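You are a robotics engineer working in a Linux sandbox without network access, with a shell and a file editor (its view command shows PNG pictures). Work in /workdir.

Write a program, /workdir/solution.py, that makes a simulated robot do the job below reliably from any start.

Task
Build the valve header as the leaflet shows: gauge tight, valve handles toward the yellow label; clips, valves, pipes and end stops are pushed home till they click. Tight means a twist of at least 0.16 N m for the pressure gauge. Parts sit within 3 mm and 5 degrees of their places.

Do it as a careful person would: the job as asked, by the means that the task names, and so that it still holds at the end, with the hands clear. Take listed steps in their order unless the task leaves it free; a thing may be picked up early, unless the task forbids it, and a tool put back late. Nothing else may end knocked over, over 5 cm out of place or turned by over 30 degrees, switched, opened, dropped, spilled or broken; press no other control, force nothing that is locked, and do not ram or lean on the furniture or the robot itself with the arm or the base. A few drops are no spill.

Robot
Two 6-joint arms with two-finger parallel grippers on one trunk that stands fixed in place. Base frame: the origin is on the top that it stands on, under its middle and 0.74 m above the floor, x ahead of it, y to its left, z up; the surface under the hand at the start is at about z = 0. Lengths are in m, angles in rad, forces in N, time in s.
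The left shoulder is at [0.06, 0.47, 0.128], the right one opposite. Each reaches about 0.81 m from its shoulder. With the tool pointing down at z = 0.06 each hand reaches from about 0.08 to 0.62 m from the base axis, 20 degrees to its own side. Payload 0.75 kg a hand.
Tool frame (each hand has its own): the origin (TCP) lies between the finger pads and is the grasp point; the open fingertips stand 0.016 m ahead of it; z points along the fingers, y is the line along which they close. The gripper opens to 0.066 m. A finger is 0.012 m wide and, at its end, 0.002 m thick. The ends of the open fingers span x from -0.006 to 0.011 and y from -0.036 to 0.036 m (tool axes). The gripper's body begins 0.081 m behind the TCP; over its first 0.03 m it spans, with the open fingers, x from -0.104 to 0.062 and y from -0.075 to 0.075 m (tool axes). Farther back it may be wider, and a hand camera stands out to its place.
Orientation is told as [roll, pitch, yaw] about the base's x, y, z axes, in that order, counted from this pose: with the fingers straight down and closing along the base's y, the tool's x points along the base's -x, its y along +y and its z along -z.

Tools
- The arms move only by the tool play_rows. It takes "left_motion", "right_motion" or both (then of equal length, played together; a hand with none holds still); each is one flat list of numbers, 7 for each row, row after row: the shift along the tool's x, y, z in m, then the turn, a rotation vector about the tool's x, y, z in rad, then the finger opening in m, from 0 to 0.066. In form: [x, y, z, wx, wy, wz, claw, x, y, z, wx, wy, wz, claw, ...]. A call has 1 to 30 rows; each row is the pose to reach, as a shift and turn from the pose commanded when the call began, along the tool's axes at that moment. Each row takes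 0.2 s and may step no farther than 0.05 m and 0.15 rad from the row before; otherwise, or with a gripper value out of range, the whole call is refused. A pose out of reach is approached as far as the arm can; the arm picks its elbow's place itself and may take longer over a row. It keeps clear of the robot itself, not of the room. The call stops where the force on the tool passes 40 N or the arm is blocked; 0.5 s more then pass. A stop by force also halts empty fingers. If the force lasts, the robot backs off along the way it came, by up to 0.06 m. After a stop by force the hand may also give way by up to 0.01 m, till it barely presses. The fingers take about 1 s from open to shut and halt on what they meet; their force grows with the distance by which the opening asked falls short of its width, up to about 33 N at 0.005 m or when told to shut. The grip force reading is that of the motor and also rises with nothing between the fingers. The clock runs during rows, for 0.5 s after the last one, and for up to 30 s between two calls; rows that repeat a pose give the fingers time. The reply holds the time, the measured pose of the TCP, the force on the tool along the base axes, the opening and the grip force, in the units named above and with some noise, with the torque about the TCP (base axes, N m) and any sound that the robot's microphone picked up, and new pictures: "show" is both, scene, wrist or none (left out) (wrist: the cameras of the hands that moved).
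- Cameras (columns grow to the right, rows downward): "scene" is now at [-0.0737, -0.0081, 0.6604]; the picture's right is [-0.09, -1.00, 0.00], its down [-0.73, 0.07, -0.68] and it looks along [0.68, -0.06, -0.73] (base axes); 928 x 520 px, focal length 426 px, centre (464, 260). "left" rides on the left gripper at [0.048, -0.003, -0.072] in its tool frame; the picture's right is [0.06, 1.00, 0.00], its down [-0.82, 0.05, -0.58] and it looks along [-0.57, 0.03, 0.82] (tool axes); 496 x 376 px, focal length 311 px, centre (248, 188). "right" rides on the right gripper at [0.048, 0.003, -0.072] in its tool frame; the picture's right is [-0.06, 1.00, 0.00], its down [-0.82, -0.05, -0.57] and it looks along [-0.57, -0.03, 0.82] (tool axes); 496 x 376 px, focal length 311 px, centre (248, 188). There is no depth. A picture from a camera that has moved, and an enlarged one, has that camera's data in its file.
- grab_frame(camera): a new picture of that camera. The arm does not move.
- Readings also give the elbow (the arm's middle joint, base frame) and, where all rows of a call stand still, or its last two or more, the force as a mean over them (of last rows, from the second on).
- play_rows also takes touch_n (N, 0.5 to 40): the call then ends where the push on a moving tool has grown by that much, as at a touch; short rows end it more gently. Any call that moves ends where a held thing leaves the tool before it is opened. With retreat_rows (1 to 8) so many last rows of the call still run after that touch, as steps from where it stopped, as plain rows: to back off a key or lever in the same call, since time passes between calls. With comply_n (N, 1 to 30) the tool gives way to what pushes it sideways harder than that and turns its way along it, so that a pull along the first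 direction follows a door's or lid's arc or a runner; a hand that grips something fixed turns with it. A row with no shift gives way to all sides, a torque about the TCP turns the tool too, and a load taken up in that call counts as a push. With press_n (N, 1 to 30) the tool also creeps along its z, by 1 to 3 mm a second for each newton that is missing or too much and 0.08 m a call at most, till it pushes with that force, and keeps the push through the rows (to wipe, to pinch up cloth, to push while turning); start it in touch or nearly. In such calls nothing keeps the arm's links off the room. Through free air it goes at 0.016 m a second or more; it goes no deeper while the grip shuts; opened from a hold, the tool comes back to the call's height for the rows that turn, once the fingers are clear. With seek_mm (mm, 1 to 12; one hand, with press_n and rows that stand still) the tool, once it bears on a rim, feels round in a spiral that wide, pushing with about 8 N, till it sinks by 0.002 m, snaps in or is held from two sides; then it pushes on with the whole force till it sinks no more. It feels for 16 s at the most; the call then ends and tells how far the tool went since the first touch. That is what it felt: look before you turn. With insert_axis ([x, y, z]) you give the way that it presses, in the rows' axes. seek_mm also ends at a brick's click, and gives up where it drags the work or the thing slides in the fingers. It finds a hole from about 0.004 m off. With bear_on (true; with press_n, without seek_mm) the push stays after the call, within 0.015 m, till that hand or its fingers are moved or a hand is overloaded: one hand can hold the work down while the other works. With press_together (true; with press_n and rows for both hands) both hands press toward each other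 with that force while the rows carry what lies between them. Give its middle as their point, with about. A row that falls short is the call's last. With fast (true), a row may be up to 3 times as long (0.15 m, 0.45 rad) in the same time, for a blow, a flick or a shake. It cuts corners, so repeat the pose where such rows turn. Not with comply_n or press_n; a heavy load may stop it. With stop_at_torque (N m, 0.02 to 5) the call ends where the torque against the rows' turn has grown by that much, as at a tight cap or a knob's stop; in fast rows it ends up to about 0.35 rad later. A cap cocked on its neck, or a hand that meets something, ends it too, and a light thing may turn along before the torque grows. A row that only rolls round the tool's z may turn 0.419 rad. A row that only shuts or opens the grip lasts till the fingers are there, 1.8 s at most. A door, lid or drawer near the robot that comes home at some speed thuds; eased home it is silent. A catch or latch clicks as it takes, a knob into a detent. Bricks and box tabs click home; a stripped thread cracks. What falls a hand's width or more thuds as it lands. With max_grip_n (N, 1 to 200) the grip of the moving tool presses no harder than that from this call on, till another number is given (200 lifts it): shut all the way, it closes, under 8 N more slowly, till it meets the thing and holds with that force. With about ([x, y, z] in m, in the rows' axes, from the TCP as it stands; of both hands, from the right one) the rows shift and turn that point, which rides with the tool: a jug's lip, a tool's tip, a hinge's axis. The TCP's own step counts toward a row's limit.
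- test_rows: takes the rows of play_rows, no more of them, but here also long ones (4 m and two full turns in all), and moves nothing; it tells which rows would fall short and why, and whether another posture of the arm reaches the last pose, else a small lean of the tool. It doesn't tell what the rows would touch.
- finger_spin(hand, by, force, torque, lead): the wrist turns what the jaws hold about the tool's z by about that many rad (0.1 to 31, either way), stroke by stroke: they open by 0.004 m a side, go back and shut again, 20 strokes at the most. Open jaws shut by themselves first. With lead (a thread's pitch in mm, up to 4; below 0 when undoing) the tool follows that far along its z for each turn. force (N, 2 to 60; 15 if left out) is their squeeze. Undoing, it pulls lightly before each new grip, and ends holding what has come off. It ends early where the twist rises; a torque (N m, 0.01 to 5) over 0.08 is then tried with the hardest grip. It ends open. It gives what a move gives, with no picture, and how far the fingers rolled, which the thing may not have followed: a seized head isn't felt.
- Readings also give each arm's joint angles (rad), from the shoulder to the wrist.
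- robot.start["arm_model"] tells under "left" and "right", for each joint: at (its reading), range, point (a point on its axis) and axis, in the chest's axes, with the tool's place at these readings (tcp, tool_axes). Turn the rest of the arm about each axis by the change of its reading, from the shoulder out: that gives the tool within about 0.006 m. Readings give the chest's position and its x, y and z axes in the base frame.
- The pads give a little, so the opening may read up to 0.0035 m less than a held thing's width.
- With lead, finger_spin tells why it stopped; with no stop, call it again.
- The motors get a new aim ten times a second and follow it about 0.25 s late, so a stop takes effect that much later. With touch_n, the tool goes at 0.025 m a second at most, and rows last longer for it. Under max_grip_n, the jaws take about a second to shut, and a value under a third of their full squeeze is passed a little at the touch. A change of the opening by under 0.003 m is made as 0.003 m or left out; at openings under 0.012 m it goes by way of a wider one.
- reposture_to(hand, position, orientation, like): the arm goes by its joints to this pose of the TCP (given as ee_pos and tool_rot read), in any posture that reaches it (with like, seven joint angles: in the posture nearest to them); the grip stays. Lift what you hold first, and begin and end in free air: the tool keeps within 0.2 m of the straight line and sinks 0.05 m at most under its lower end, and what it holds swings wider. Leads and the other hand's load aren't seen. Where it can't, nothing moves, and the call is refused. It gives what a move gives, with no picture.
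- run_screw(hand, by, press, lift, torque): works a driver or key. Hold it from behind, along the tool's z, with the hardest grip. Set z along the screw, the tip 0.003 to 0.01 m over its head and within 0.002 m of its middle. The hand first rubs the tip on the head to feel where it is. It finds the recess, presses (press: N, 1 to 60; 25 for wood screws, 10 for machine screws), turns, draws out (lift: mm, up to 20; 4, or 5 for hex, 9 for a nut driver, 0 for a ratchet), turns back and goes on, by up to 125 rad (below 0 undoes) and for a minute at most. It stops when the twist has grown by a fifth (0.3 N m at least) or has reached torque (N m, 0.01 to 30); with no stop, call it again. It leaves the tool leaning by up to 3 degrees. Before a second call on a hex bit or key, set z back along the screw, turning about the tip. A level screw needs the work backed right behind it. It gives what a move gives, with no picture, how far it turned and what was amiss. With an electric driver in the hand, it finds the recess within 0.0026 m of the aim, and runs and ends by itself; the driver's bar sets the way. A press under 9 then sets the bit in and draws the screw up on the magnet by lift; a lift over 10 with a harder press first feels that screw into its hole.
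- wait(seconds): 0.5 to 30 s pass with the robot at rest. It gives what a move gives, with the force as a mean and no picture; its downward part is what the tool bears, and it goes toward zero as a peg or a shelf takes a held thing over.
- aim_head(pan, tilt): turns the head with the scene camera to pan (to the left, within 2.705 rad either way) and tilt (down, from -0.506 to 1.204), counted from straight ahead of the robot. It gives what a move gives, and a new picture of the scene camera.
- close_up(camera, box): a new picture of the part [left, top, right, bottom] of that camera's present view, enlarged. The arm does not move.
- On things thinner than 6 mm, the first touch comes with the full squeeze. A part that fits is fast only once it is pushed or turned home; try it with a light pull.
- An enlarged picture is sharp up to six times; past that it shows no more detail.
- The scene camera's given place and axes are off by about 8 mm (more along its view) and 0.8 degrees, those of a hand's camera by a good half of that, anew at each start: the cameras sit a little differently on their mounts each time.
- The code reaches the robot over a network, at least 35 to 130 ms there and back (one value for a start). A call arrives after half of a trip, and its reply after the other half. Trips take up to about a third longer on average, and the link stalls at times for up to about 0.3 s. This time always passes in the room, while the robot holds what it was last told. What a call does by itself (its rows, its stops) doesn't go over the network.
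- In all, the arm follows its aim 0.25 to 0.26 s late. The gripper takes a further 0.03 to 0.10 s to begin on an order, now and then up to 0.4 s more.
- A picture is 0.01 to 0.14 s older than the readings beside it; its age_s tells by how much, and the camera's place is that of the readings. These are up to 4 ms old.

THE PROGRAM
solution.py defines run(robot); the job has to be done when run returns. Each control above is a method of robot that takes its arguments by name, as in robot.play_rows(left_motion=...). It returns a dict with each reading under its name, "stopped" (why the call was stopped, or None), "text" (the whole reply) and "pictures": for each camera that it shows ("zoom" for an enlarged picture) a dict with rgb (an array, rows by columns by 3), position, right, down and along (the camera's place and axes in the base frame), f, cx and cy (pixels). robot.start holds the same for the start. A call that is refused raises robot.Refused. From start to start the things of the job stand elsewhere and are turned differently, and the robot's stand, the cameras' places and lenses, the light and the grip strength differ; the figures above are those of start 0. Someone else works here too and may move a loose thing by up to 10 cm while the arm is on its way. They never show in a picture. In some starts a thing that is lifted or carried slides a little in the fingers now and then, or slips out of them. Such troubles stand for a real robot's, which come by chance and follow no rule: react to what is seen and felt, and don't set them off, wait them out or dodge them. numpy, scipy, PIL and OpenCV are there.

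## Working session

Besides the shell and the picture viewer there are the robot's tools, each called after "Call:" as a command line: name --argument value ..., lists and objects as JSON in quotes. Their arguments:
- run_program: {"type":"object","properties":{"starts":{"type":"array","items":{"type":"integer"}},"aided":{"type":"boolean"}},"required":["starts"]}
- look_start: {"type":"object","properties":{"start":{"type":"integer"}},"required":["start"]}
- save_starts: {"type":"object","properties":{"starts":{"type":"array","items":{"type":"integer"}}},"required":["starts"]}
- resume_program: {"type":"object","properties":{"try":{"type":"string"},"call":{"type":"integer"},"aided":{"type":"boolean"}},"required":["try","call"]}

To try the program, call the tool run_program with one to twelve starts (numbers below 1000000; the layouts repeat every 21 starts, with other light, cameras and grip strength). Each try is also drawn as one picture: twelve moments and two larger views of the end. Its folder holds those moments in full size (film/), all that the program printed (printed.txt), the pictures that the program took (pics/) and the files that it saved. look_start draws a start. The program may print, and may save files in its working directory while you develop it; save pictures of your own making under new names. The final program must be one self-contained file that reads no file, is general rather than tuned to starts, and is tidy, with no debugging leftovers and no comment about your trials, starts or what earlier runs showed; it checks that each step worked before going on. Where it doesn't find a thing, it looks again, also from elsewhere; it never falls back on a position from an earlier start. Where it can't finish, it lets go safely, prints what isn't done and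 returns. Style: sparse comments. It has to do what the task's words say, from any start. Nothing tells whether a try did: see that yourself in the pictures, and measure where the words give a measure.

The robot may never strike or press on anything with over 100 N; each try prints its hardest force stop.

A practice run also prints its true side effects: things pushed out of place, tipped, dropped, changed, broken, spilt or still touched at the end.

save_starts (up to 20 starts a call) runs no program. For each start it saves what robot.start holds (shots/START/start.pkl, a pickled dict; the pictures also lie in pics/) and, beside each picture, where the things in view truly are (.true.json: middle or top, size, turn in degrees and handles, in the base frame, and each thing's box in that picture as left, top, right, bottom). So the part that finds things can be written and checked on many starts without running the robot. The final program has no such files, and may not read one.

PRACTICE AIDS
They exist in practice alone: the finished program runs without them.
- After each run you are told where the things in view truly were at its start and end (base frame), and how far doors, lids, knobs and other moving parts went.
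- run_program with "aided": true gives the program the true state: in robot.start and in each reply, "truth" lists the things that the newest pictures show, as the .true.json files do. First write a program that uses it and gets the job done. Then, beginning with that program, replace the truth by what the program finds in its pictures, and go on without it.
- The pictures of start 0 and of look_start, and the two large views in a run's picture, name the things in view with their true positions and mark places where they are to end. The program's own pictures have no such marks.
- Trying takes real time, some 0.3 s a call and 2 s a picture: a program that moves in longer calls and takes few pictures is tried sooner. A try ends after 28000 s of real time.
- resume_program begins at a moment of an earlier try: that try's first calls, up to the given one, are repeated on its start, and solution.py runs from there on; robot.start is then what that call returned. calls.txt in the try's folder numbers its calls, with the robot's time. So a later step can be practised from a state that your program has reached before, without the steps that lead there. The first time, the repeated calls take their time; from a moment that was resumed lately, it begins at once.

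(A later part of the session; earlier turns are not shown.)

```bash
cd /workdir && cat src/c_vision.py
```

```text
# ---------------------------------------------------------------- pictures

def ramp(v, lo, hi):
    return np.clip((v - lo) / (hi - lo), 0, 1)


def exposure(rgb):
    """How bright the plywood and the table top are in a picture; where the plywood glares, its blue tells."""
    r, g, b = rgb[::4, ::4].reshape(-1, 3).T + .005
    wood = (np.abs(g / r - .88) < .05) & (np.abs(b / r - .68) < .1) & (r > .3)
    glare = (r > .99) & (g > .9) & (np.abs(b / g - .82) < .09)
    table = (g / r > 1.05) & (g / r < 1.3) & (np.abs(b / g - 1) < .07) & (g > .3)
    levels = np.r_[g[wood & ~glare], b[glare] / .773, g[table] / .92]
    return np.percentile(levels, 60) if len(levels) > .04 * len(g) else .72


def stuff_maps(rgb):
    """How much each pixel looks like each material, from 0 to 1."""
    rgb = cv2.GaussianBlur(rgb, (0, 0), .8)
    h, s, v = cv2.split(cv2.cvtColor(rgb, cv2.COLOR_RGB2HSV))
    r, g, b = cv2.split(cv2.GaussianBlur(rgb, (0, 0), 1.) + .02)
    h = np.where(h > 300, h - 360, h)
    lit, dull = ramp(v * s, .03, .09), ramp(v * s, .16, .09)
    level = float(exposure(rgb))
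    shade, tint = v / level, min(1 - .773 * level, .32)
    green, cool = np.clip(np.log(g * g / r / b) / 2, .005, .06), np.log(b / r)
    return {
        RED: ramp(s, .45, .62) * ramp(h, 16, 9) * ramp(h, -40, -25) * lit,
        BLUE: ramp(s, .35, .52) * ramp(h, 195, 205) * ramp(h, 260, 245) * lit,
        WHITE: ramp(s / tint, .78, .44) * ramp(v, .38, .65) * ramp(r / g, .92, .98),
        BRASS: np.maximum(ramp(s, .54, .7) * ramp(h, 27, 33) * (1 - dull), ramp(v, .88, .95) * ramp(h, 43, 47) * ramp(s, .25, .36)) * ramp(h, 68, 58),
        COPPER: ramp(s, .54, .7) * ramp(h, 8, 14) * ramp(h, 33, 27) * (1 - dull),
        BLACK: ramp(shade, .55, .32) * dull,
        GREY: ramp(shade + 7.5 * (green - .035) + .3 * ramp(cool, .02, -.1), .85, .62) * dull * ramp(v, .97, .87),
    }


def sample(image, uv):
    uv = uv.astype(np.float32)
    return cv2.remap(image, uv[..., 0], uv[..., 1], cv2.INTER_LINEAR, borderMode=cv2.BORDER_REPLICATE)


def white_balance(rgb):
    """Gains that make the palest things about white and give the plywood its usual tint, as far as it does not glare."""
    c = rgb[::3, ::3].reshape(-1, 3) + 1e-3
    gain = np.array([1, 1, .95]) / np.median(c[c.min(1) >= np.percentile(c.min(1), 90)], 0)
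    r, g, b = (c * gain).T
    g, b = g / r, b / r
    wood = (r > .4) & (b > .5) & (b < .86) & (g < 1.03) & (g / b > 1.15) & (g / b < 1.45)
    sound = wood & (c.max(1) < 250)
    if sound.mean() > .02:
        gain *= [1, .88 / np.median(g[sound]), .68 / np.median(b[sound])]
    return (gain / gain.min()) ** ramp((sound.sum() + 1) / (wood.sum() + 1), .15, .5)


def camera_pose(picture):
    return pose(np.array(picture['position']) * 1e3, frame(picture['along'], picture['right']))


class View:
    """A picture with its camera; T is the camera's pose in the frame that is fitted in."""

    def __init__(self, picture, gain=1.):
        self.raw, self.gain, self.f = picture['rgb'], gain, picture['f']
        self.centre = np.array([picture['cx'], picture['cy']]) - .5
        self.size = np.array(self.raw.shape[1::-1])
        self.T = self.told = camera_pose(picture)
        rgb = self.rgb()
        self.stuff = {stuff: np.uint8(255 * m + .5) for stuff, m in stuff_maps(rgb).items()}
        self.smooth = cv2.GaussianBlur(np.sqrt(rgb + .02), (0, 0), .9)
        gx, gy = (cv2.Sobel(self.smooth, -1, a, 1 - a, scale=1 / 8) for a in (1, 0))
        xx, yy, xy = ((a * b).sum(-1) for a, b in ((gx, gx), (gy, gy), (gx, gy)))
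        self.lines = np.int8(np.round(127 * np.dstack([xx - yy, 2 * xy]) / (xx + yy + 4e-4)[..., None]))
        self.fields = {}

    def rgb(self):
        return np.minimum(self.raw * np.float32(self.gain / 255.), 1)

    def map(self, stuff):
        return self.lines / np.float32(127) if stuff is None else self.stuff[stuff] / np.float32(255)

    @property
    def eye(self):
        return self.T[:3, 3]

    def project(self, P):
        L = (P - self.eye) @ self.T[:3, :3]
        return self.centre + self.f * L[..., :2] / np.maximum(L[..., 2:], 1)

    def depth(self, P):
        return (P - self.eye) @ self.T[:3, 2]

    def rays(self, uv):
        d = (np.asarray(uv, float) - self.centre) / self.f
        return d @ self.T[:3, :2].T + self.T[:3, 2]

    def on_level(self, uv, z):
        d = self.rays(uv)
        return self.eye + d * (z - self.eye[2]) / d[..., 2:]

    def inside(self, uv, margin=3):
        return ((uv > margin) & (uv < self.size - 1 - margin)).all(-1)

    def paint(self, shape, scale):
        """The pixels that a shape covers, in the picture shrunk by scale."""
        mask = np.zeros(np.round(self.size[::-1] / scale).astype(int), np.uint8)
        for P in shape.hulls():
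            if self.depth(P).min() > 5:
                uv = np.clip((self.project(P) + .5) / scale - .5, -1e4, 1e4)
                cv2.fillConvexPoly(mask, cv2.convexHull(np.round(uv * 4).astype(np.int32)), 1, shift=2)
        return mask

    def learn(self, stuff, shape, hidden):
        """Makes a material's map anew, from the colours within and round about a shape that is made of it."""
        body, free = self.paint(shape, 1), self.paint(hidden, 1) == 0
        depth = np.subtract(*(cv2.distanceTransform(m, cv2.DIST_L2, 3) for m in (body, 1 - body))) / np.sqrt(body.sum() + 1)
        r, g, b = cv2.split(2 * np.log(cv2.GaussianBlur(self.smooth, (0, 0), 1.)))
        bins = tuple(np.clip(v + 20, 0, 39).astype(int) for v in (g * 12 + 19, (g - (r + b) / 2) * 130, (b - r) * 35))
        odds = []
        for zone in (free & (depth > .12), free & (depth < -.15) & (depth > -.6)):
            counts = np.zeros((40,) * 3)
            np.add.at(counts, tuple(a[zone] for a in bins), 1 / (zone.sum() + 1))
            odds.append(gaussian_filter(counts, (1.5, .8, .8)))
        share = (odds[0] / (odds[0] + odds[1] + 2e-5))[bins]
        self.stuff[stuff] = np.uint8(255 * ramp(share, .55, .9))
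        self.fields = {key: field for key, field in self.fields.items() if key[0] != stuff}

    def field(self, stuff, blur, uv):
        """Slope of a material's map, or doubled edge direction, about 1 on a clean edge."""
        k = 1 if blur < 3 else 2 if blur < 6 else 4
        if (stuff, blur) not in self.fields:
            m = cv2.GaussianBlur(cv2.resize(self.map(stuff), None, fx=1 / k, fy=1 / k, interpolation=cv2.INTER_AREA), (0, 0), blur / k)
            if stuff is not None:
                m = np.dstack([cv2.Sobel(m, -1, a, 1 - a) for a in (1, 0)])
            scale = .5 + blur / 2 if stuff is None else (blur + .3) * 2.5 / 8 / k
            self.fields[stuff, blur] = np.int16(4096 * scale * m)
        return sample(self.fields[stuff, blur], (uv + .5) / k - .5) / np.float32(4096)


class Edges:
    """The visible edge points of a shape in a view, with the material on either side."""

    def __init__(self, view, shape, others=None, most=500):
        self.view = view
        k, u, d = shape.outline(view.eye)
        P = shape.points(k, u)
        keep = np.flatnonzero(view.inside(view.project(P)) & (view.depth(P) > 15))
        keep = keep[shape.cast(view.eye, P[keep], .08)[1] > 1 - .4 / view.depth(P[keep])]
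        if len(keep) > 1.5 * most:
            keep = keep[np.linspace(0, len(keep) - 1, int(1.5 * most)).astype(int)]
        k, u, d, P = k[keep], u[keep], d[keep], P[keep]
        uv, z = view.project(P), view.depth(P)
        t = view.project(P + .1 * np.einsum('nij,nj->ni', shape.R[k], d)) - uv
        n = unit(np.c_[-t[:, 1], t[:, 0]])
        good = np.linalg.norm(t, axis=1) * z / view.f > .02
        whole = shape + others
        sides = []
        for s in (-1, 1):
            first, far = whole.cast(view.eye, view.eye + view.rays(uv + 2 * s * n) * z[:, None])
            sides.append(np.where(np.isfinite(far), whole.stuff[first], -1))
            good &= ~((first >= len(shape.kind)) & (far < 1 - 6 / z))
        self.k, self.u, self.P, self.uv, self.z, self.n = (a[good] for a in (k, u, P, uv, z, n))
        self.behind, self.ahead = sides[0][good], sides[1][good]
        self.border = self.behind != self.ahead
        self.count = len(self.P)

    def slope(self, about):
        """Pixel shift of each point for a shift and a turn of the shape about a point."""
        R = self.view.T[:3, :3]
        xy = (self.uv - self.view.centre) / self.view.f
        J = (R.T[None, :2] - xy[..., None] * R[:, 2]) * (self.view.f / self.z)[:, None, None]
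        return np.concatenate([J, np.cross((self.P - about)[:, None], J)], -1)

    def support(self, uv, blur, pick=slice(None)):
        """How well the picture shows these edges at the places uv (points by tries by 2)."""
        n, behind, ahead = self.n[pick], self.behind[pick], self.ahead[pick]
        n = n.astype(np.float32)[:, None]
        e = self.view.field(None, blur, uv)
        plain = e[..., 0] * (n[..., 0] ** 2 - n[..., 1] ** 2) + e[..., 1] * 2 * n[..., 0] * n[..., 1]
        out = .4 * np.clip(plain, -.3, 1)
        signed, count = np.zeros_like(out), np.zeros((len(out), 1), np.float32)
        for stuff in self.view.stuff:
            sign = (ahead == stuff).astype(np.float32) - (behind == stuff)
            i = np.flatnonzero(sign)
            if len(i):
                g = self.view.field(stuff, blur, uv[i])
                signed[i] += sign[i, None] * (g[..., 0] * n[i, :, 0] + g[..., 1] * n[i, :, 1])
                count[i] += 1
        return out + .6 * np.clip(signed / np.sqrt(np.maximum(count, 1)), -.5, 1)

    def measure(self, reach):
        """Offset along the normal to the likeliest edge near each point, and its weight."""
        steps = np.arange(-np.ceil(reach) - 1, np.ceil(reach) + 1.1, .5)
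        uv = self.uv[:, None] + steps[:, None] * self.n[:, None]
        colour = sample(self.view.smooth, uv)
        g = np.linalg.norm(colour[:, 2:] - colour[:, :-2], axis=-1)
        fit = np.maximum(self.support(uv[:, 2:-2], 1.5), 0)
        mid = g[:, 1:-1]
        merit = fit * mid / (mid + .02) * ((mid >= g[:, 2:]) & (mid >= g[:, :-2]))
        i = (merit * np.exp(-(steps[2:-2] / reach) ** 2)).argmax(1)
        j = np.arange(self.count)
        a, b, c = g[j, i], g[j, i + 1], g[j, i + 2]
        return steps[i + 2] + .25 * np.clip((c - a) / (2 * b - a - c + 1e-9), -1, 1), merit[j, i]


def leeway(shift, spin, axes=np.eye(3)):
    """Six columns that span the likely shifts (mm) and turns (degrees) along the given axes."""
    S = np.zeros((6, 6))
    S[:3, :3] = axes[:3, :3] * shift
    S[3:, 3:] = axes[:3, :3] * spin * DEG
    return S


def moved_cov(cov, by):
    """A covariance of shift and turn, told for a point that lies by so much from the present one."""
    A = np.eye(6)
    A[:3, 3:] = np.cross(np.eye(3), by).T
    return A @ cov @ A.T


class Fit:
    """Pose of a shape from its edges in one or more views, starting from a guess T and a leeway."""

    def __init__(self, views, shape, T, S, others=None, about=(0, 0, 0), search=True, tries=500):
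        self.views, self.shape, self.others, self.S = views, shape, others, S
        self.start, self.about = T, apply(T, about)
        self.x = np.zeros(6)
        self.score, self.count, self.explained, self.cov = 0., 0, 0., S @ S.T
        if search:
            self.search(tries)
        self.refine((5, 3, 2, 1.5) if search else (7, 4, 2.5, 1.5))

    @property
    def T(self):
        m = self.S @ self.x
        return shifted(turn(m[3:], self.about), m[:3]) @ self.start

    def edges(self, most=500):
        shape = self.shape.at(self.T)
        found = [Edges(v, shape, self.others, most) for v in self.views]
        pivot = self.about + (self.S @ self.x)[:3]
        return [(e, e.slope(pivot) @ self.S) for e in found if e.count]

    def search(self, tries):
        swarm, shrink = None, 1.
        for blur in (12, 6, 6, 3, 3, 1.5):
            seen = self.edges(130)
            if not seen:
                return
            J = np.concatenate([j for _, j in seen])
            size = np.sqrt((J ** 2).sum(1).mean(0)) + 1e-6
            if swarm is None:
                if blur > 3 and size.max() < 1.2 * blur:
                    continue
                swarm = RNG.normal(size=(3 * tries, 6))
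            else:
                jitter = RNG.normal(size=(tries, 6)) * np.minimum(.7 * blur / size, shrink)
                jitter[:len(swarm)] = 0
                swarm = np.resize(swarm, (tries, 6)) + jitter
            shrink *= .7
            score = 0
            for e, j in seen:
                uv = e.uv[:, None] + (j @ (swarm - self.x).T).transpose(0, 2, 1)
                score = score + e.support(uv, blur).sum(0)
            score = score / len(J) - .004 * (swarm ** 2).sum(1)
            swarm = swarm[np.argsort(-score)[:tries // 12]]
            self.x = swarm[0].copy()

    def refine(self, reaches):
        for reach in reaches:
            seen = self.edges()
            if not seen:
                self.score, self.count, self.explained = 0., 0, 0.
                return
            J = np.concatenate([np.einsum('ni,nij->nj', e.n, j) for e, j in seen])
            off, merit = (np.concatenate(a) for a in zip(*(e.measure(reach) for e, _ in seen)))
            step = np.zeros(6)
            for _ in range(5):
                miss = off - J @ step
                w = merit / (1 + (miss / (reach / 2.5)) ** 2) ** 2 * min(1, 150 / len(J))
                H = J.T @ (w[:, None] * J) + np.eye(6)
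                step = np.linalg.solve(H, J.T @ (w * off) - self.x)
            self.x = self.x + step
        hit = merit * np.exp(-(miss / 1.5) ** 2)
        border = np.concatenate([e.border for e, _ in seen])
        self.count = int(border.sum())
        self.score = float(hit.sum() / (self.count + .4 * (len(J) - self.count) + 10))
        self.cov = self.S @ np.linalg.inv(H) @ self.S.T
        crowd = np.concatenate([np.exp(-cdist(e.uv, e.uv, 'sqeuclidean') / 100).sum(1) for e, _ in seen])
        self.explained = float(((hit - .08) / crowd).sum())
```

```bash
cd /workdir && cat src/i_job.py
```

```text
# ---------------------------------------------------------------- the job

ORDER = ['header', 'first clip', 'second clip', 'gauge', 'blue valve', 'white valve', 'red valve',
         'red pipe', 'white pipe', 'blue pipe', 'red stop', 'white stop', 'blue stop']
SEAT = {'header': 43.5, 'clip': 44.5, 'gauge': 18.5, 'valve': 16.5, 'pipe': 43.5, 'stop': 69.5}
SUNK = {'header': 4.5, 'clip': 4.8, 'gauge': 3.3, 'valve': 11., 'pipe': 11., 'stop': 11.}
HOVER, TAPS = 6., 9


class Job:
    def __init__(self, robot):
        self.robot, self.bench = robot, Bench()
        self.hands = [Hand(robot, side) for side in (LEFT, RIGHT)]
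        self.hands[0].other, self.hands[1].other = self.hands[::-1]
        self.eyes = Eyes(robot, self.bench, self.hands)
        self.current = None

    def travel(self, hand, T, opening=None):
        q, room = hand.solve(T)
        if room < -.05:
            raise Trouble('out of reach')
        obstacles = self.bench.shape(hand.held) + hand.other.shape()
        hand.follow(route(hand, q, obstacles, hand.width if opening is None else opening), opening)

    def park(self, hand):
        if not hand.parked():
            self.travel(hand, park_pose(hand.side))

    def prepare(self):
        for hand in self.hands:
            hand.rest_at(inverse(hand.side, park_pose(hand.side))[0])
        self.eyes.find_bench()
        middle = self.bench.mount[:3, 3]
        for hand in self.hands:
            shots, s = [], hand.side
            for at, lean, yaw, opening in (((-60, -120, 200), (0, 0), 0, OPEN), ((-10, -40, 170), (.1, .5), .9, 44),
                                           ((0, -130, 150), (.4, .4), -.3, 28)):
                R = frame([lean[0], lean[1] * s, -1], -heading(yaw * s))
                self.travel(hand, pose(middle + np.array(at) * [1, s, 1], R), opening)
                shots.append((self.robot.grab_frame(camera=hand.name)['pictures'][hand.name], hand.q, hand.width))
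            self.eyes.calibrate(hand, shots)
            self.park(hand)

    def goals(self, part):
        bench = self.bench
        if part.kind == 'header':
            return [bench.mount @ pose(SEAT['header'] * Z)]
        if part.kind == 'clip':
            places = [bench.mount @ pose([0, y, SEAT['clip']]) for y in (-SADDLE_Y, SADDLE_Y)]
            return [T for T in places if not any(p.kind == 'clip' and p.home and norm((p.T - T)[:3, 3]) < 20 for p in bench.parts)]
        header = bench['header'].T
        if part.kind == 'gauge':
            return [header @ pose([0, STUD_Y, SEAT['gauge']])]
        kinds = ['valve', 'pipe', 'stop']
        return [header @ pose([0, SPIGOT_Y[part.colour], sum(SEAT[k] for k in kinds[:kinds.index(part.kind) + 1])])]

    def planner(self, part):
        """The plan for the part that is being fitted; any other is only set aside."""
        if part is self.current:
            goals = self.goals(part)
        else:
            foot = np.r_[part.centre()[:2], apply(part.T, part.skin)[:, 2].min()]
            wanted = foot if self.current is None or self.current.T is None else self.current.centre()
            spots = [spot for spot in free_spots(self.bench, part) if norm(spot - foot) > 70 and norm(spot - wanted) > 130]
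            goals = [shifted(part.T, spot - foot) for spot in spots]
        return Planner(self.bench, self.hands, part, goals, [goals[0] @ FLIP] * (part.kind == 'header'))

    def choose(self, part):
        """The plan for the part, or for a loose neighbour without which it is much easier to take."""
        plan = self.planner(part).pick()
        options = [(plan.cost, plan)]
        loose = [p for p in self.bench.parts if p is not part and not p.home and p.T is not None and plan.cost > HARD]
        apart = lambda p: p.shape.at(p.T).distance(apply(part.T, part.skin)).min()
        for other in sorted(loose, key=apart)[:3]:
            aside, T = self.planner(other).pick(), other.T
            anyway = 90 + apart(other) if apart(other) < 70 else np.inf
            other.T = None
            options.append((REGRIP + aside.cost + min(self.planner(part).pick().cost, anyway), aside))
            other.T = T
        cost, plan = min(options, key=lambda option: option[0])
        if not np.isfinite(cost):
            part.doubt()
            raise Trouble(f'the {part.name} cannot be taken as it lies')
        return plan

    def opening(self, hand, tool, width, part):
        """How wide the fingers can open round a part without touching its neighbours."""
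        q = hand.solve(np.array([tool @ pose(-back * Z) for back in (0, 10, 25)]))[0]
        others = self.bench.shape(part)
        choices = np.minimum(width + np.linspace(SPARE, SNUG, 3), OPEN)
        return max(choices, key=lambda w: clearance(others, hand.points(q, w), RADII + WARY, 1).min() + w / 6)

    def take(self, plan):
        hand, part = plan.hand, plan.part
        self.park(hand.other)
        part.failed.append((hand.side, part.T @ plan.grip))
        self.grasp(hand, part, plan.grip, plan.width, 3.5 if plan.way is None else 6.5)
        return hand

    def drag(self, plan):
        hand = self.take(plan)
        hand.follow(hand.solve(np.array([shifted(hand.pose(), v) for v in plan.way]))[0])
        self.release(hand)
        plan.part.failed = []
        plan.part.forget()
        self.clear()

    def pick(self, plan):
        hand, part = self.take(plan), plan.part
        self.raise_part(hand)
        self.check_hold(hand)
        hand.firm, part.failed, part.used = plan.firm, [], part.used + [(hand.side, plan.grip)]
        return hand

    def sight(self, hand, part, enough):
        """Makes sure, by the hand camera, of how a loose part lies."""
        eyes, view = self.eyes, hand.view(part.centre(), part.radius + 12)
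        T = eyes.spot(view, part, eyes.carried(hand), part.T, enough)
        if T is None:
            part.doubt()
            raise Trouble(f'the {part.name} is not to be seen')
        before, part.T = part.T, eyes.ends(view, part, T, eyes.carried(hand))
        if unlike(part, before, part.T) > 1:
            raise Trouble(f'the {part.name} does not lie as thought')

    def grasp(self, hand, part, G, width, over=3.5):
        self.travel(hand, part.T @ G @ pose(-BACK * Z), self.opening(hand, part.T @ G, width, part))
        for back in (BACK, 22):
            if back < BACK:
                hand.slide(part.T @ G @ pose(-back * Z), 15)
            self.eyes.locate(hand, without=None if part.home else part)
            if not part.home:
                self.sight(hand, part, .75 if back == BACK else .35)
        if hand.reach(part.T @ G, 8, 2) > 5:
            raise Trouble(f'the fingers do not get round the {part.name}')
        hand.jaws(0)
        skew = part.kind == 'clip' and abs(G[1, 1]) > .7
        if not (20 if skew else width) - 3.5 < hand.width + 1.2 < width + over:
            raise Trouble(f'the grip on the {part.name} missed')
        hand.held, hand.grip, hand.span = part, inv(part.T) @ hand.pose(), hand.width
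        hand.grip = hand.grip @ pose((inv(hand.grip) @ G)[1, 3] * Y)
        if skew and hand.width < 23:
            hand.grip = turn(swing(hand.grip[:3, 1], G[1, 1] * Y), apply(hand.grip, PAD)) @ hand.grip

    def check_hold(self, hand):
        if hand.width < hand.span - 8:
            hand.lose()
        if hand.held is None:
            raise Trouble('it slipped out of the fingers')
        self.eyes.check_grip(hand)

    def raise_part(self, hand):
        """Lifts the gripped part; if it stays down, lets go of it and trusts the arm with less."""
        part, T = hand.held, hand.pose()
        hand.load = part.weight
        if not hand.lift(lift_of(part)) and hand.held is not None:
            if part.weight > HEAVY:
                hand.strength = max(535., min(hand.strength, hand.strain(hand.q)) - 10)
            hand.trim[:] = 0
            hand.slide(T, 4)
            self.release(hand)
            raise Trouble('it does not come up')

    def release(self, hand, T=None):
        part = hand.held
        part.T = hand.pose() @ inv(hand.grip) if T is None else T
        hand.held, hand.load = None, 0.
        hand.jaws(self.opening(hand, hand.pose(), hand.width + 1.5, part))
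        self.withdraw(hand)

    def withdraw(self, hand):
        """Draws the open fingers back from what lies between them."""
        T = hand.pose()
        back, inward = -T[:3, 2], unit((shoulder(hand.side) - T[:3, 3]) * [1, 1, 0])
        for v in (BACK * back, 35 * back, 30 * back + 15 * inward, 30 * Z, 20 * back):
            if hand.can_slide(shifted(T, v)):
                hand.slide(shifted(T, v), 10)
                break
        if hand.astray:
            hand.rest_at(hand.q)

    def bring_over(self, hand, T):
        self.travel(hand, T @ hand.grip)
        self.check_hold(hand)
        self.eyes.locate(hand)

    def put_down(self, hand, T):
        if hand.held.foot(T) > RAISED:
            self.enter(hand, T)
            return self.release(hand, T)
        self.bring_over(hand, shifted(T, lift_of(hand.held) * Z))
        hand.slide(shifted(T, 6 * Z) @ hand.grip, 10)
        hand.slide(shifted(T, -3 * Z) @ hand.grip, 1.5, learn=False)
        hand.bear(0)
        self.release(hand)

    def align(self, hand, goal, height):
        """Brings the held part to a height over its goal; returns the tool's pose for the goal."""
        part = hand.held
        want = shifted(goal, height * Z)
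        tool = want @ hand.grip
        for _ in range(3):
            hand.slide(tool, 6)
            T, _ = self.eyes.held_pose(hand, want[:3, 3], 150 if part.kind == 'header' else 35)
            if part.round:
                want = pose(want[:3, 3], frame(want[:3, 2], T[:3, 0]))
            v, w = gap(T, want)
            tool = want @ inv(T) @ hand.pose()
            if norm(v[:2]) < 1.3 and abs(v[2]) < 3 and norm(w) < 1.5 * DEG:
                break
        return shifted(tool, -height * Z)

    def feel(self, hand, tool, missed):
        """Taps the held part on the rim of its seat, each time where the seat most likely is, till it sinks in."""
        part, kind = hand.held, hand.held.kind
        depth, slack = DEPTH[kind], {'header': (1.2, 9, 1), 'clip': (1.4, 1.1, 1)}.get(kind, (1, 1, 1))
        where = lambda: ((hand.pose() - tool) @ inv(hand.grip))[:3, 3]
        spots = np.mgrid[-4:4.1:.4, -4:4.1:.4, :1].reshape(3, -1).T
        fits = lambda at, within: np.exp(-np.sum(((spots - at[..., None, :] * [1, 1, 0]) / within) ** 2, -1))
        odds, drift, top = fits(np.zeros(3), (3, 1.9, 1) if part.round else 2.2), np.zeros(3), depth + 4
        for at in missed:
            odds *= 1 - .5 * fits(at, 1.4 * np.array(slack))
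        for _ in range(TAPS // 2 if part.round else TAPS):
            aim = spots[(fits(spots, slack) @ odds).argmax()]
            low = shifted(tool, aim - drift + (depth - 7) * Z)
            hand.tap(low, tool[2, 3] + top, 4.5 * part.round)
            at = where()
            if kind == 'clip' and at[2] > depth - 3:
                hand.wriggle(low, (low @ inv(hand.grip))[:3, 3])
            if where()[2] < depth - 3:
                return True
            odds *= 1 - .9 * fits(at, slack)
            missed.append(at)
            if kind == 'clip':
                between_ribs = fits(at, (1.6, 99, 1))
                odds *= .2 + (between_ribs if at[2] < depth + 1.5 else 1 - between_ribs)
            drift += np.clip((at - aim) * [.4, .4, 0], -.5, .5)
            top = (hand.pose() - tool)[2, 3] + 3.5

    def sway(self, colour, p):
        """How far the leaning stack of a colour has taken a point aside."""
        for part in self.bench.parts:
            if part.home and part.colour:
                part.T = self.goals(part)[0]
        valve = self.bench[colour + ' valve']
        own = apply(inv(valve.T), p)
        self.eyes.leans()
        return (apply(valve.T, own) - p) * [1, 1, 0]

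    def enter(self, hand, goal):
        """Lowers the held part into its seat; returns the tool's pose for the goal."""
        part, missed = hand.held, []
        for _ in range(6 if part.round else 3):
            aside = self.sway(part.colour, goal[:3, 3] + DEPTH[part.kind] * Z) if part.round else 0 * Z
            self.bring_over(hand, shifted(goal, aside + lift_of(part) * Z))
            tool = self.align(hand, shifted(goal, aside), DEPTH[part.kind] + HOVER)
            height = lambda: (hand.pose() - tool)[2, 3]
            if self.feel(hand, tool, missed):
                hand.slide(shifted(hand.pose(), -(height() + 1) * Z), 2.5, learn=False)
                if height() < SUNK[part.kind]:
                    return shifted(tool, -aside)
            hand.slide(shifted(hand.pose(), (lift_of(part) - height()) * Z), 4)
            if part.round:
                hand.rise(30)
        raise Trouble('it does not go in')

    def push(self, hand, lowest):
        """Pushes down ever harder till something snaps, or till the tool has sunk too far."""
        force = 7.
        for reading in (23, 30, 34, 37, 42, None):
            if 'snap' in hand.heard or hand.pose()[2, 3] < lowest or hand.bear(force) or reading is None:
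                break
            force += np.clip((reading - hand.force[2]) / 1.45, 1.5, 10)
        hand.bear(0)
        return 'snap' in hand.heard

    def press(self, part):
        """Presses a part home with the tips of the shut fingers."""
        top = apply(part.T, part.skin)[:, 2].max()
        tip = np.r_[part.T[:2, 3], top]
        turns = [rot(lean * DEG * heading(a)) @ rot(yaw * Z) @ DOWN for lean in (0, 10, 20)
                 for a in np.arange(0, 2 * PI, PI / 4 if lean else 7) for yaw in np.arange(0, 2 * PI, PI / 6)]
        tools = np.array([pose(tip - R @ TIP, R) for R in turns])
        planner = self.planner(part)
        cost = np.array([planner.rate(h, tools, np.full(len(tools), -SNUG), True, purpose=LIFT) for h in self.hands]) + 8 * (1 + tools[:, 2, 2])
        if not np.isfinite(cost.min()):
            return False
        h, i = np.unravel_index(cost.argmin(), cost.shape)
        hand, tool = self.hands[h], tools[i]
        hand.heard = ''
        self.park(hand.other)
        self.travel(hand, shifted(tool, 22 * Z), 0)
        self.eyes.locate(hand)
        hand.reach(shifted(tool, 5 * Z), 5)
        hand.slide(shifted(tool, -5 * Z), 1.5, learn=False)
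        snapped = self.push(hand, tool[2, 3] - 16)
        part.home = part.home or snapped
        self.withdraw(hand)
        return snapped

    def screw(self, part):
        """Turns the gauge tight in half turns, holding it from above by its faces or by its rim."""
        planner, pinches, options = self.planner(part), ((22.5, 42, 1), (50, 45, 0)), []
        for hand, lean, side, (width, z, along) in itertools.product(self.hands, (0, 3, 6, 9), (-1, 1), pinches):
            pinch = apply(part.T, [.8, 0, z])
            outward = unit((pinch - shoulder(hand.side)) * [1, 1, 0])
            R = frame(np.tan(lean * DEG) * outward - Z, side * part.T[:3, along])
            tool = pose(pinch - R[:, 2] * PAD[2], R)
            q, room = hand.solve(np.array([tool @ turn(a * Z) for a in np.linspace(-LEAD_IN, PI, 9)]))
            if room.min() > .1 and np.abs(np.diff(q, axis=0)).max() < 1:
                cost = planner.rate(hand, tool[None], np.array([OPEN]), True, purpose=LIFT)[0]
                options.append((cost + lean / 2 + width / 10, hand, tool, width))
        cost, hand, tool, width = min(options, key=lambda o: o[0], default=(np.inf,) * 4)
        if not np.isfinite(cost):
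            raise Trouble('no grip to turn it with')
        self.park(hand.other)
        self.grasp(hand, part, inv(part.T) @ tool, width)
        hand.held = None
        goal, hand.heard = self.goals(part)[0], ''
        zero = hand.rolled() + gap(goal, part.T)[1][2]
        turned, tight = hand.wind(zero)
        for _ in range(2):
            if tight and np.cos(turned) < np.cos(4.5 * DEG):
                hand.unwind(zero, turned)
                turned, tight = hand.wind(zero)
        part.T, part.home = goal @ turn(-turned * Z), tight
        hand.jaws(OPEN)
        self.withdraw(hand)
        self.secure(hand.heard)
        return tight

    def secure(self, heard):
        """Presses the clips home again if more were heard to pop out than to snap back."""
        loose = heard.count('pop') - heard.count('snap')
        for name in 2 * ('first clip', 'second clip'):
            if loose > 0:
                loose -= self.press(self.bench[name])

    def fit_part(self, hand, goal):
        part = hand.held
        hand.heard, hand.firm = '', False
        tool = self.enter(hand, goal)
        part.home = part.kind not in ('header', 'gauge') and self.push(hand, tool[2, 3] - 4)
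        part.set_in = 0 if part.home else 4 if part.kind == 'gauge' else 2
        if part.round:
            self.centre(hand, tool)
        self.release(hand, goal)

    def centre(self, hand, tool):
        """Takes the tool sideways over a pose, and with it the stack that it holds."""
        for _ in range(2):
            v = (tool - hand.pose())[:3, 3] * [1, 1, 0]
            if norm(v) > .8:
                hand.slide(shifted(hand.pose(), v), .7, learn=False)

    def upright(self, stop):
        """Whether a finished stack stands straight; if not, it is set right by its end stop."""
        goal = self.goals(stop)[0]
        if norm(self.sway(stop.colour, stop.centre(goal))) < 2.2:
            return True
        hand = self.take_fitted(stop)
        self.centre(hand, pose(goal[:3, 3], stop.T[:3, :3]) @ hand.grip)
        self.release(hand, goal)
        self.park(hand)

    def square(self, valve):
        """Whether a fitted valve's handle faces the label; if not, the valve is turned on its spigot."""
        goal, hand = self.goals(valve)[0], self.overlook(valve.centre(), 140)
        self.eyes.facing(hand, valve)
        off = gap(valve.T, goal)[1]
        if norm(off) < 3 * DEG:
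            return True
        hand = self.take_fitted(valve)
        hand.slide(turn(off, goal[:3, 3]) @ hand.pose(), 3, learn=False)
        self.release(hand, goal)

    def take_fitted(self, part):
        plan = self.planner(part).pick()
        if not np.isfinite(plan.cost):
            raise Trouble('there is no room to take hold of it')
        return self.take(plan)

    def fasten(self, part):
        """Works on a part that sits in its place but is not fast yet; in the end it is taken out again."""
        part.set_in -= 1
        for hand in self.hands:
            self.park(hand)
        if not self.eyes.seated(part):
            part.set_in = 0
            raise Trouble('it does not sit in its place')
        part.home = part.kind == 'header' or (self.screw if part.kind == 'gauge' else self.press)(part)
        if not part.home:
            if not part.set_in and part.kind == 'valve':
                part.T, part.lead = part.T @ UPEND['valve'], 0.
            raise Trouble('it is not fast')

    def advance(self, part):
        """Takes the part one step on: to its place, or to where it can be taken anew."""
        hand = next((h for h in self.hands if h.held is not None), None)
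        if hand is None:
            if part.T is None:
                self.search(part)
            if part.set_in and part.foot(part.T) > RAISED:
                return self.fasten(part)
            part.set_in = 0
            plan = self.choose(part)
            if plan.way is not None:
                return self.drag(plan)
            hand = self.pick(plan)
        T, twin, final = self.planner(hand.held).put(hand, hand.firm)
        hand.grip = twin @ hand.grip
        (self.fit_part if final and hand.held is part else self.put_down)(hand, T)

    def overlook(self, p, height=240):
        """Brings a hand camera as straight over a point as it will go."""
        hand = self.hands[int(p[1] < 0)]
        self.park(hand.other)
        aside = np.c_[RNG.normal(size=(600, 2)) * 110, RNG.uniform(height, height + 90, 600)]
        tools = np.array([pose(p + v, frame(-v, RNG.normal(size=3))) for v in aside]) @ inv(hand.lens)
        q, room = hand.solve(tools)
        free = (room > .2) & (clearance(self.bench.shape(), hand.points(q, OPEN), RADII + WARY) > 20)
        cost = np.linalg.norm(aside[:, :2], axis=1) + 30 * np.abs(q - hand.q).max(1)
        self.travel(hand, tools[np.where(free, cost, np.inf).argmin()], OPEN)
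        return hand

    def search(self, part):
        """Looks for a part that the head does not see with the hand cameras."""
        places = [np.array([x, side * y, 20.]) for side in (1, -1) for y in (130, 390) for x in (580, 380)]
        for p in [part.centre(T) for T in part.hints] + places:
            hand = self.overlook(p)
            self.eyes.inspect(part, self.eyes.scan([self.eyes.locate(hand)], part, self.eyes.carried(hand)), hand)
            if part.T is not None:
                return
        part.missed = []
        raise Trouble(f'the {part.name} is not to be found')

    def clear(self):
        """Takes the empty hands out of the way and looks at the bench."""
        for hand in self.hands:
            if hand.held is None:
                self.park(hand)
        self.eyes.survey()

    def recover(self):
        for hand in self.hands:
            if hand.width < hand.span - 8:
                hand.lose()
            if hand.held is not None and not hand.load:
                self.release(hand)
            if hand.held is not None:
                try:
                    return hand.rise(25 if hand.pose()[2, 3] < 250 else 2)
                except Trouble:
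                    hand.held and self.release(hand)
            if hand.astray or clearance(self.bench.shape(), hand.points(hand.q[None], hand.width), RADII)[0] < 12:
                hand.jaws(hand.width + SPARE)
                self.withdraw(hand)
        self.clear()

    def install(self, part):
        if not part.home:
            self.advance(part)
        if part.home:
            self.clear()
        return part.home

    def persist(self, step, name, times):
        """Repeats a step on a part till it is done, and sets things in order after each fault."""
        self.current, fault = self.bench[name], False
        for _ in range(times):
            try:
                if fault:
                    fault = False
                    self.recover()
                if step(self.current):
                    return
            except Exception as why:
                print(f'{name}: {why}')
                fault = True
        raise Trouble(f'the {name} is not in its place')

    def give_up(self):
        """Sets down whatever is held and takes the hands away."""
        self.current = None
        for hand in self.hands:
            try:
                if hand.held is not None:
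                    T, twin, _ = self.planner(hand.held).put(hand, True)
                    hand.grip = twin @ hand.grip
                    self.put_down(hand, T)
                self.park(hand)
            except (Trouble, self.robot.Refused) as why:
                print(f'{hand.name} hand: {why}')


def run(robot):
    job = Job(robot)
    try:
        job.prepare()
        for name in ORDER:
            job.persist(job.install, name, 20)
            if 'valve' in name:
                job.persist(job.square, name, 6)
        for name in ORDER[-3:]:
            job.persist(job.upright, name, 4)
        print('The valve header is built.')
    except (Trouble, robot.Refused) as why:
        job.give_up()
        print(f'Not done: {why}. Not fitted:', ', '.join(name for name in ORDER if not job.bench[name].home) or 'nothing')
```

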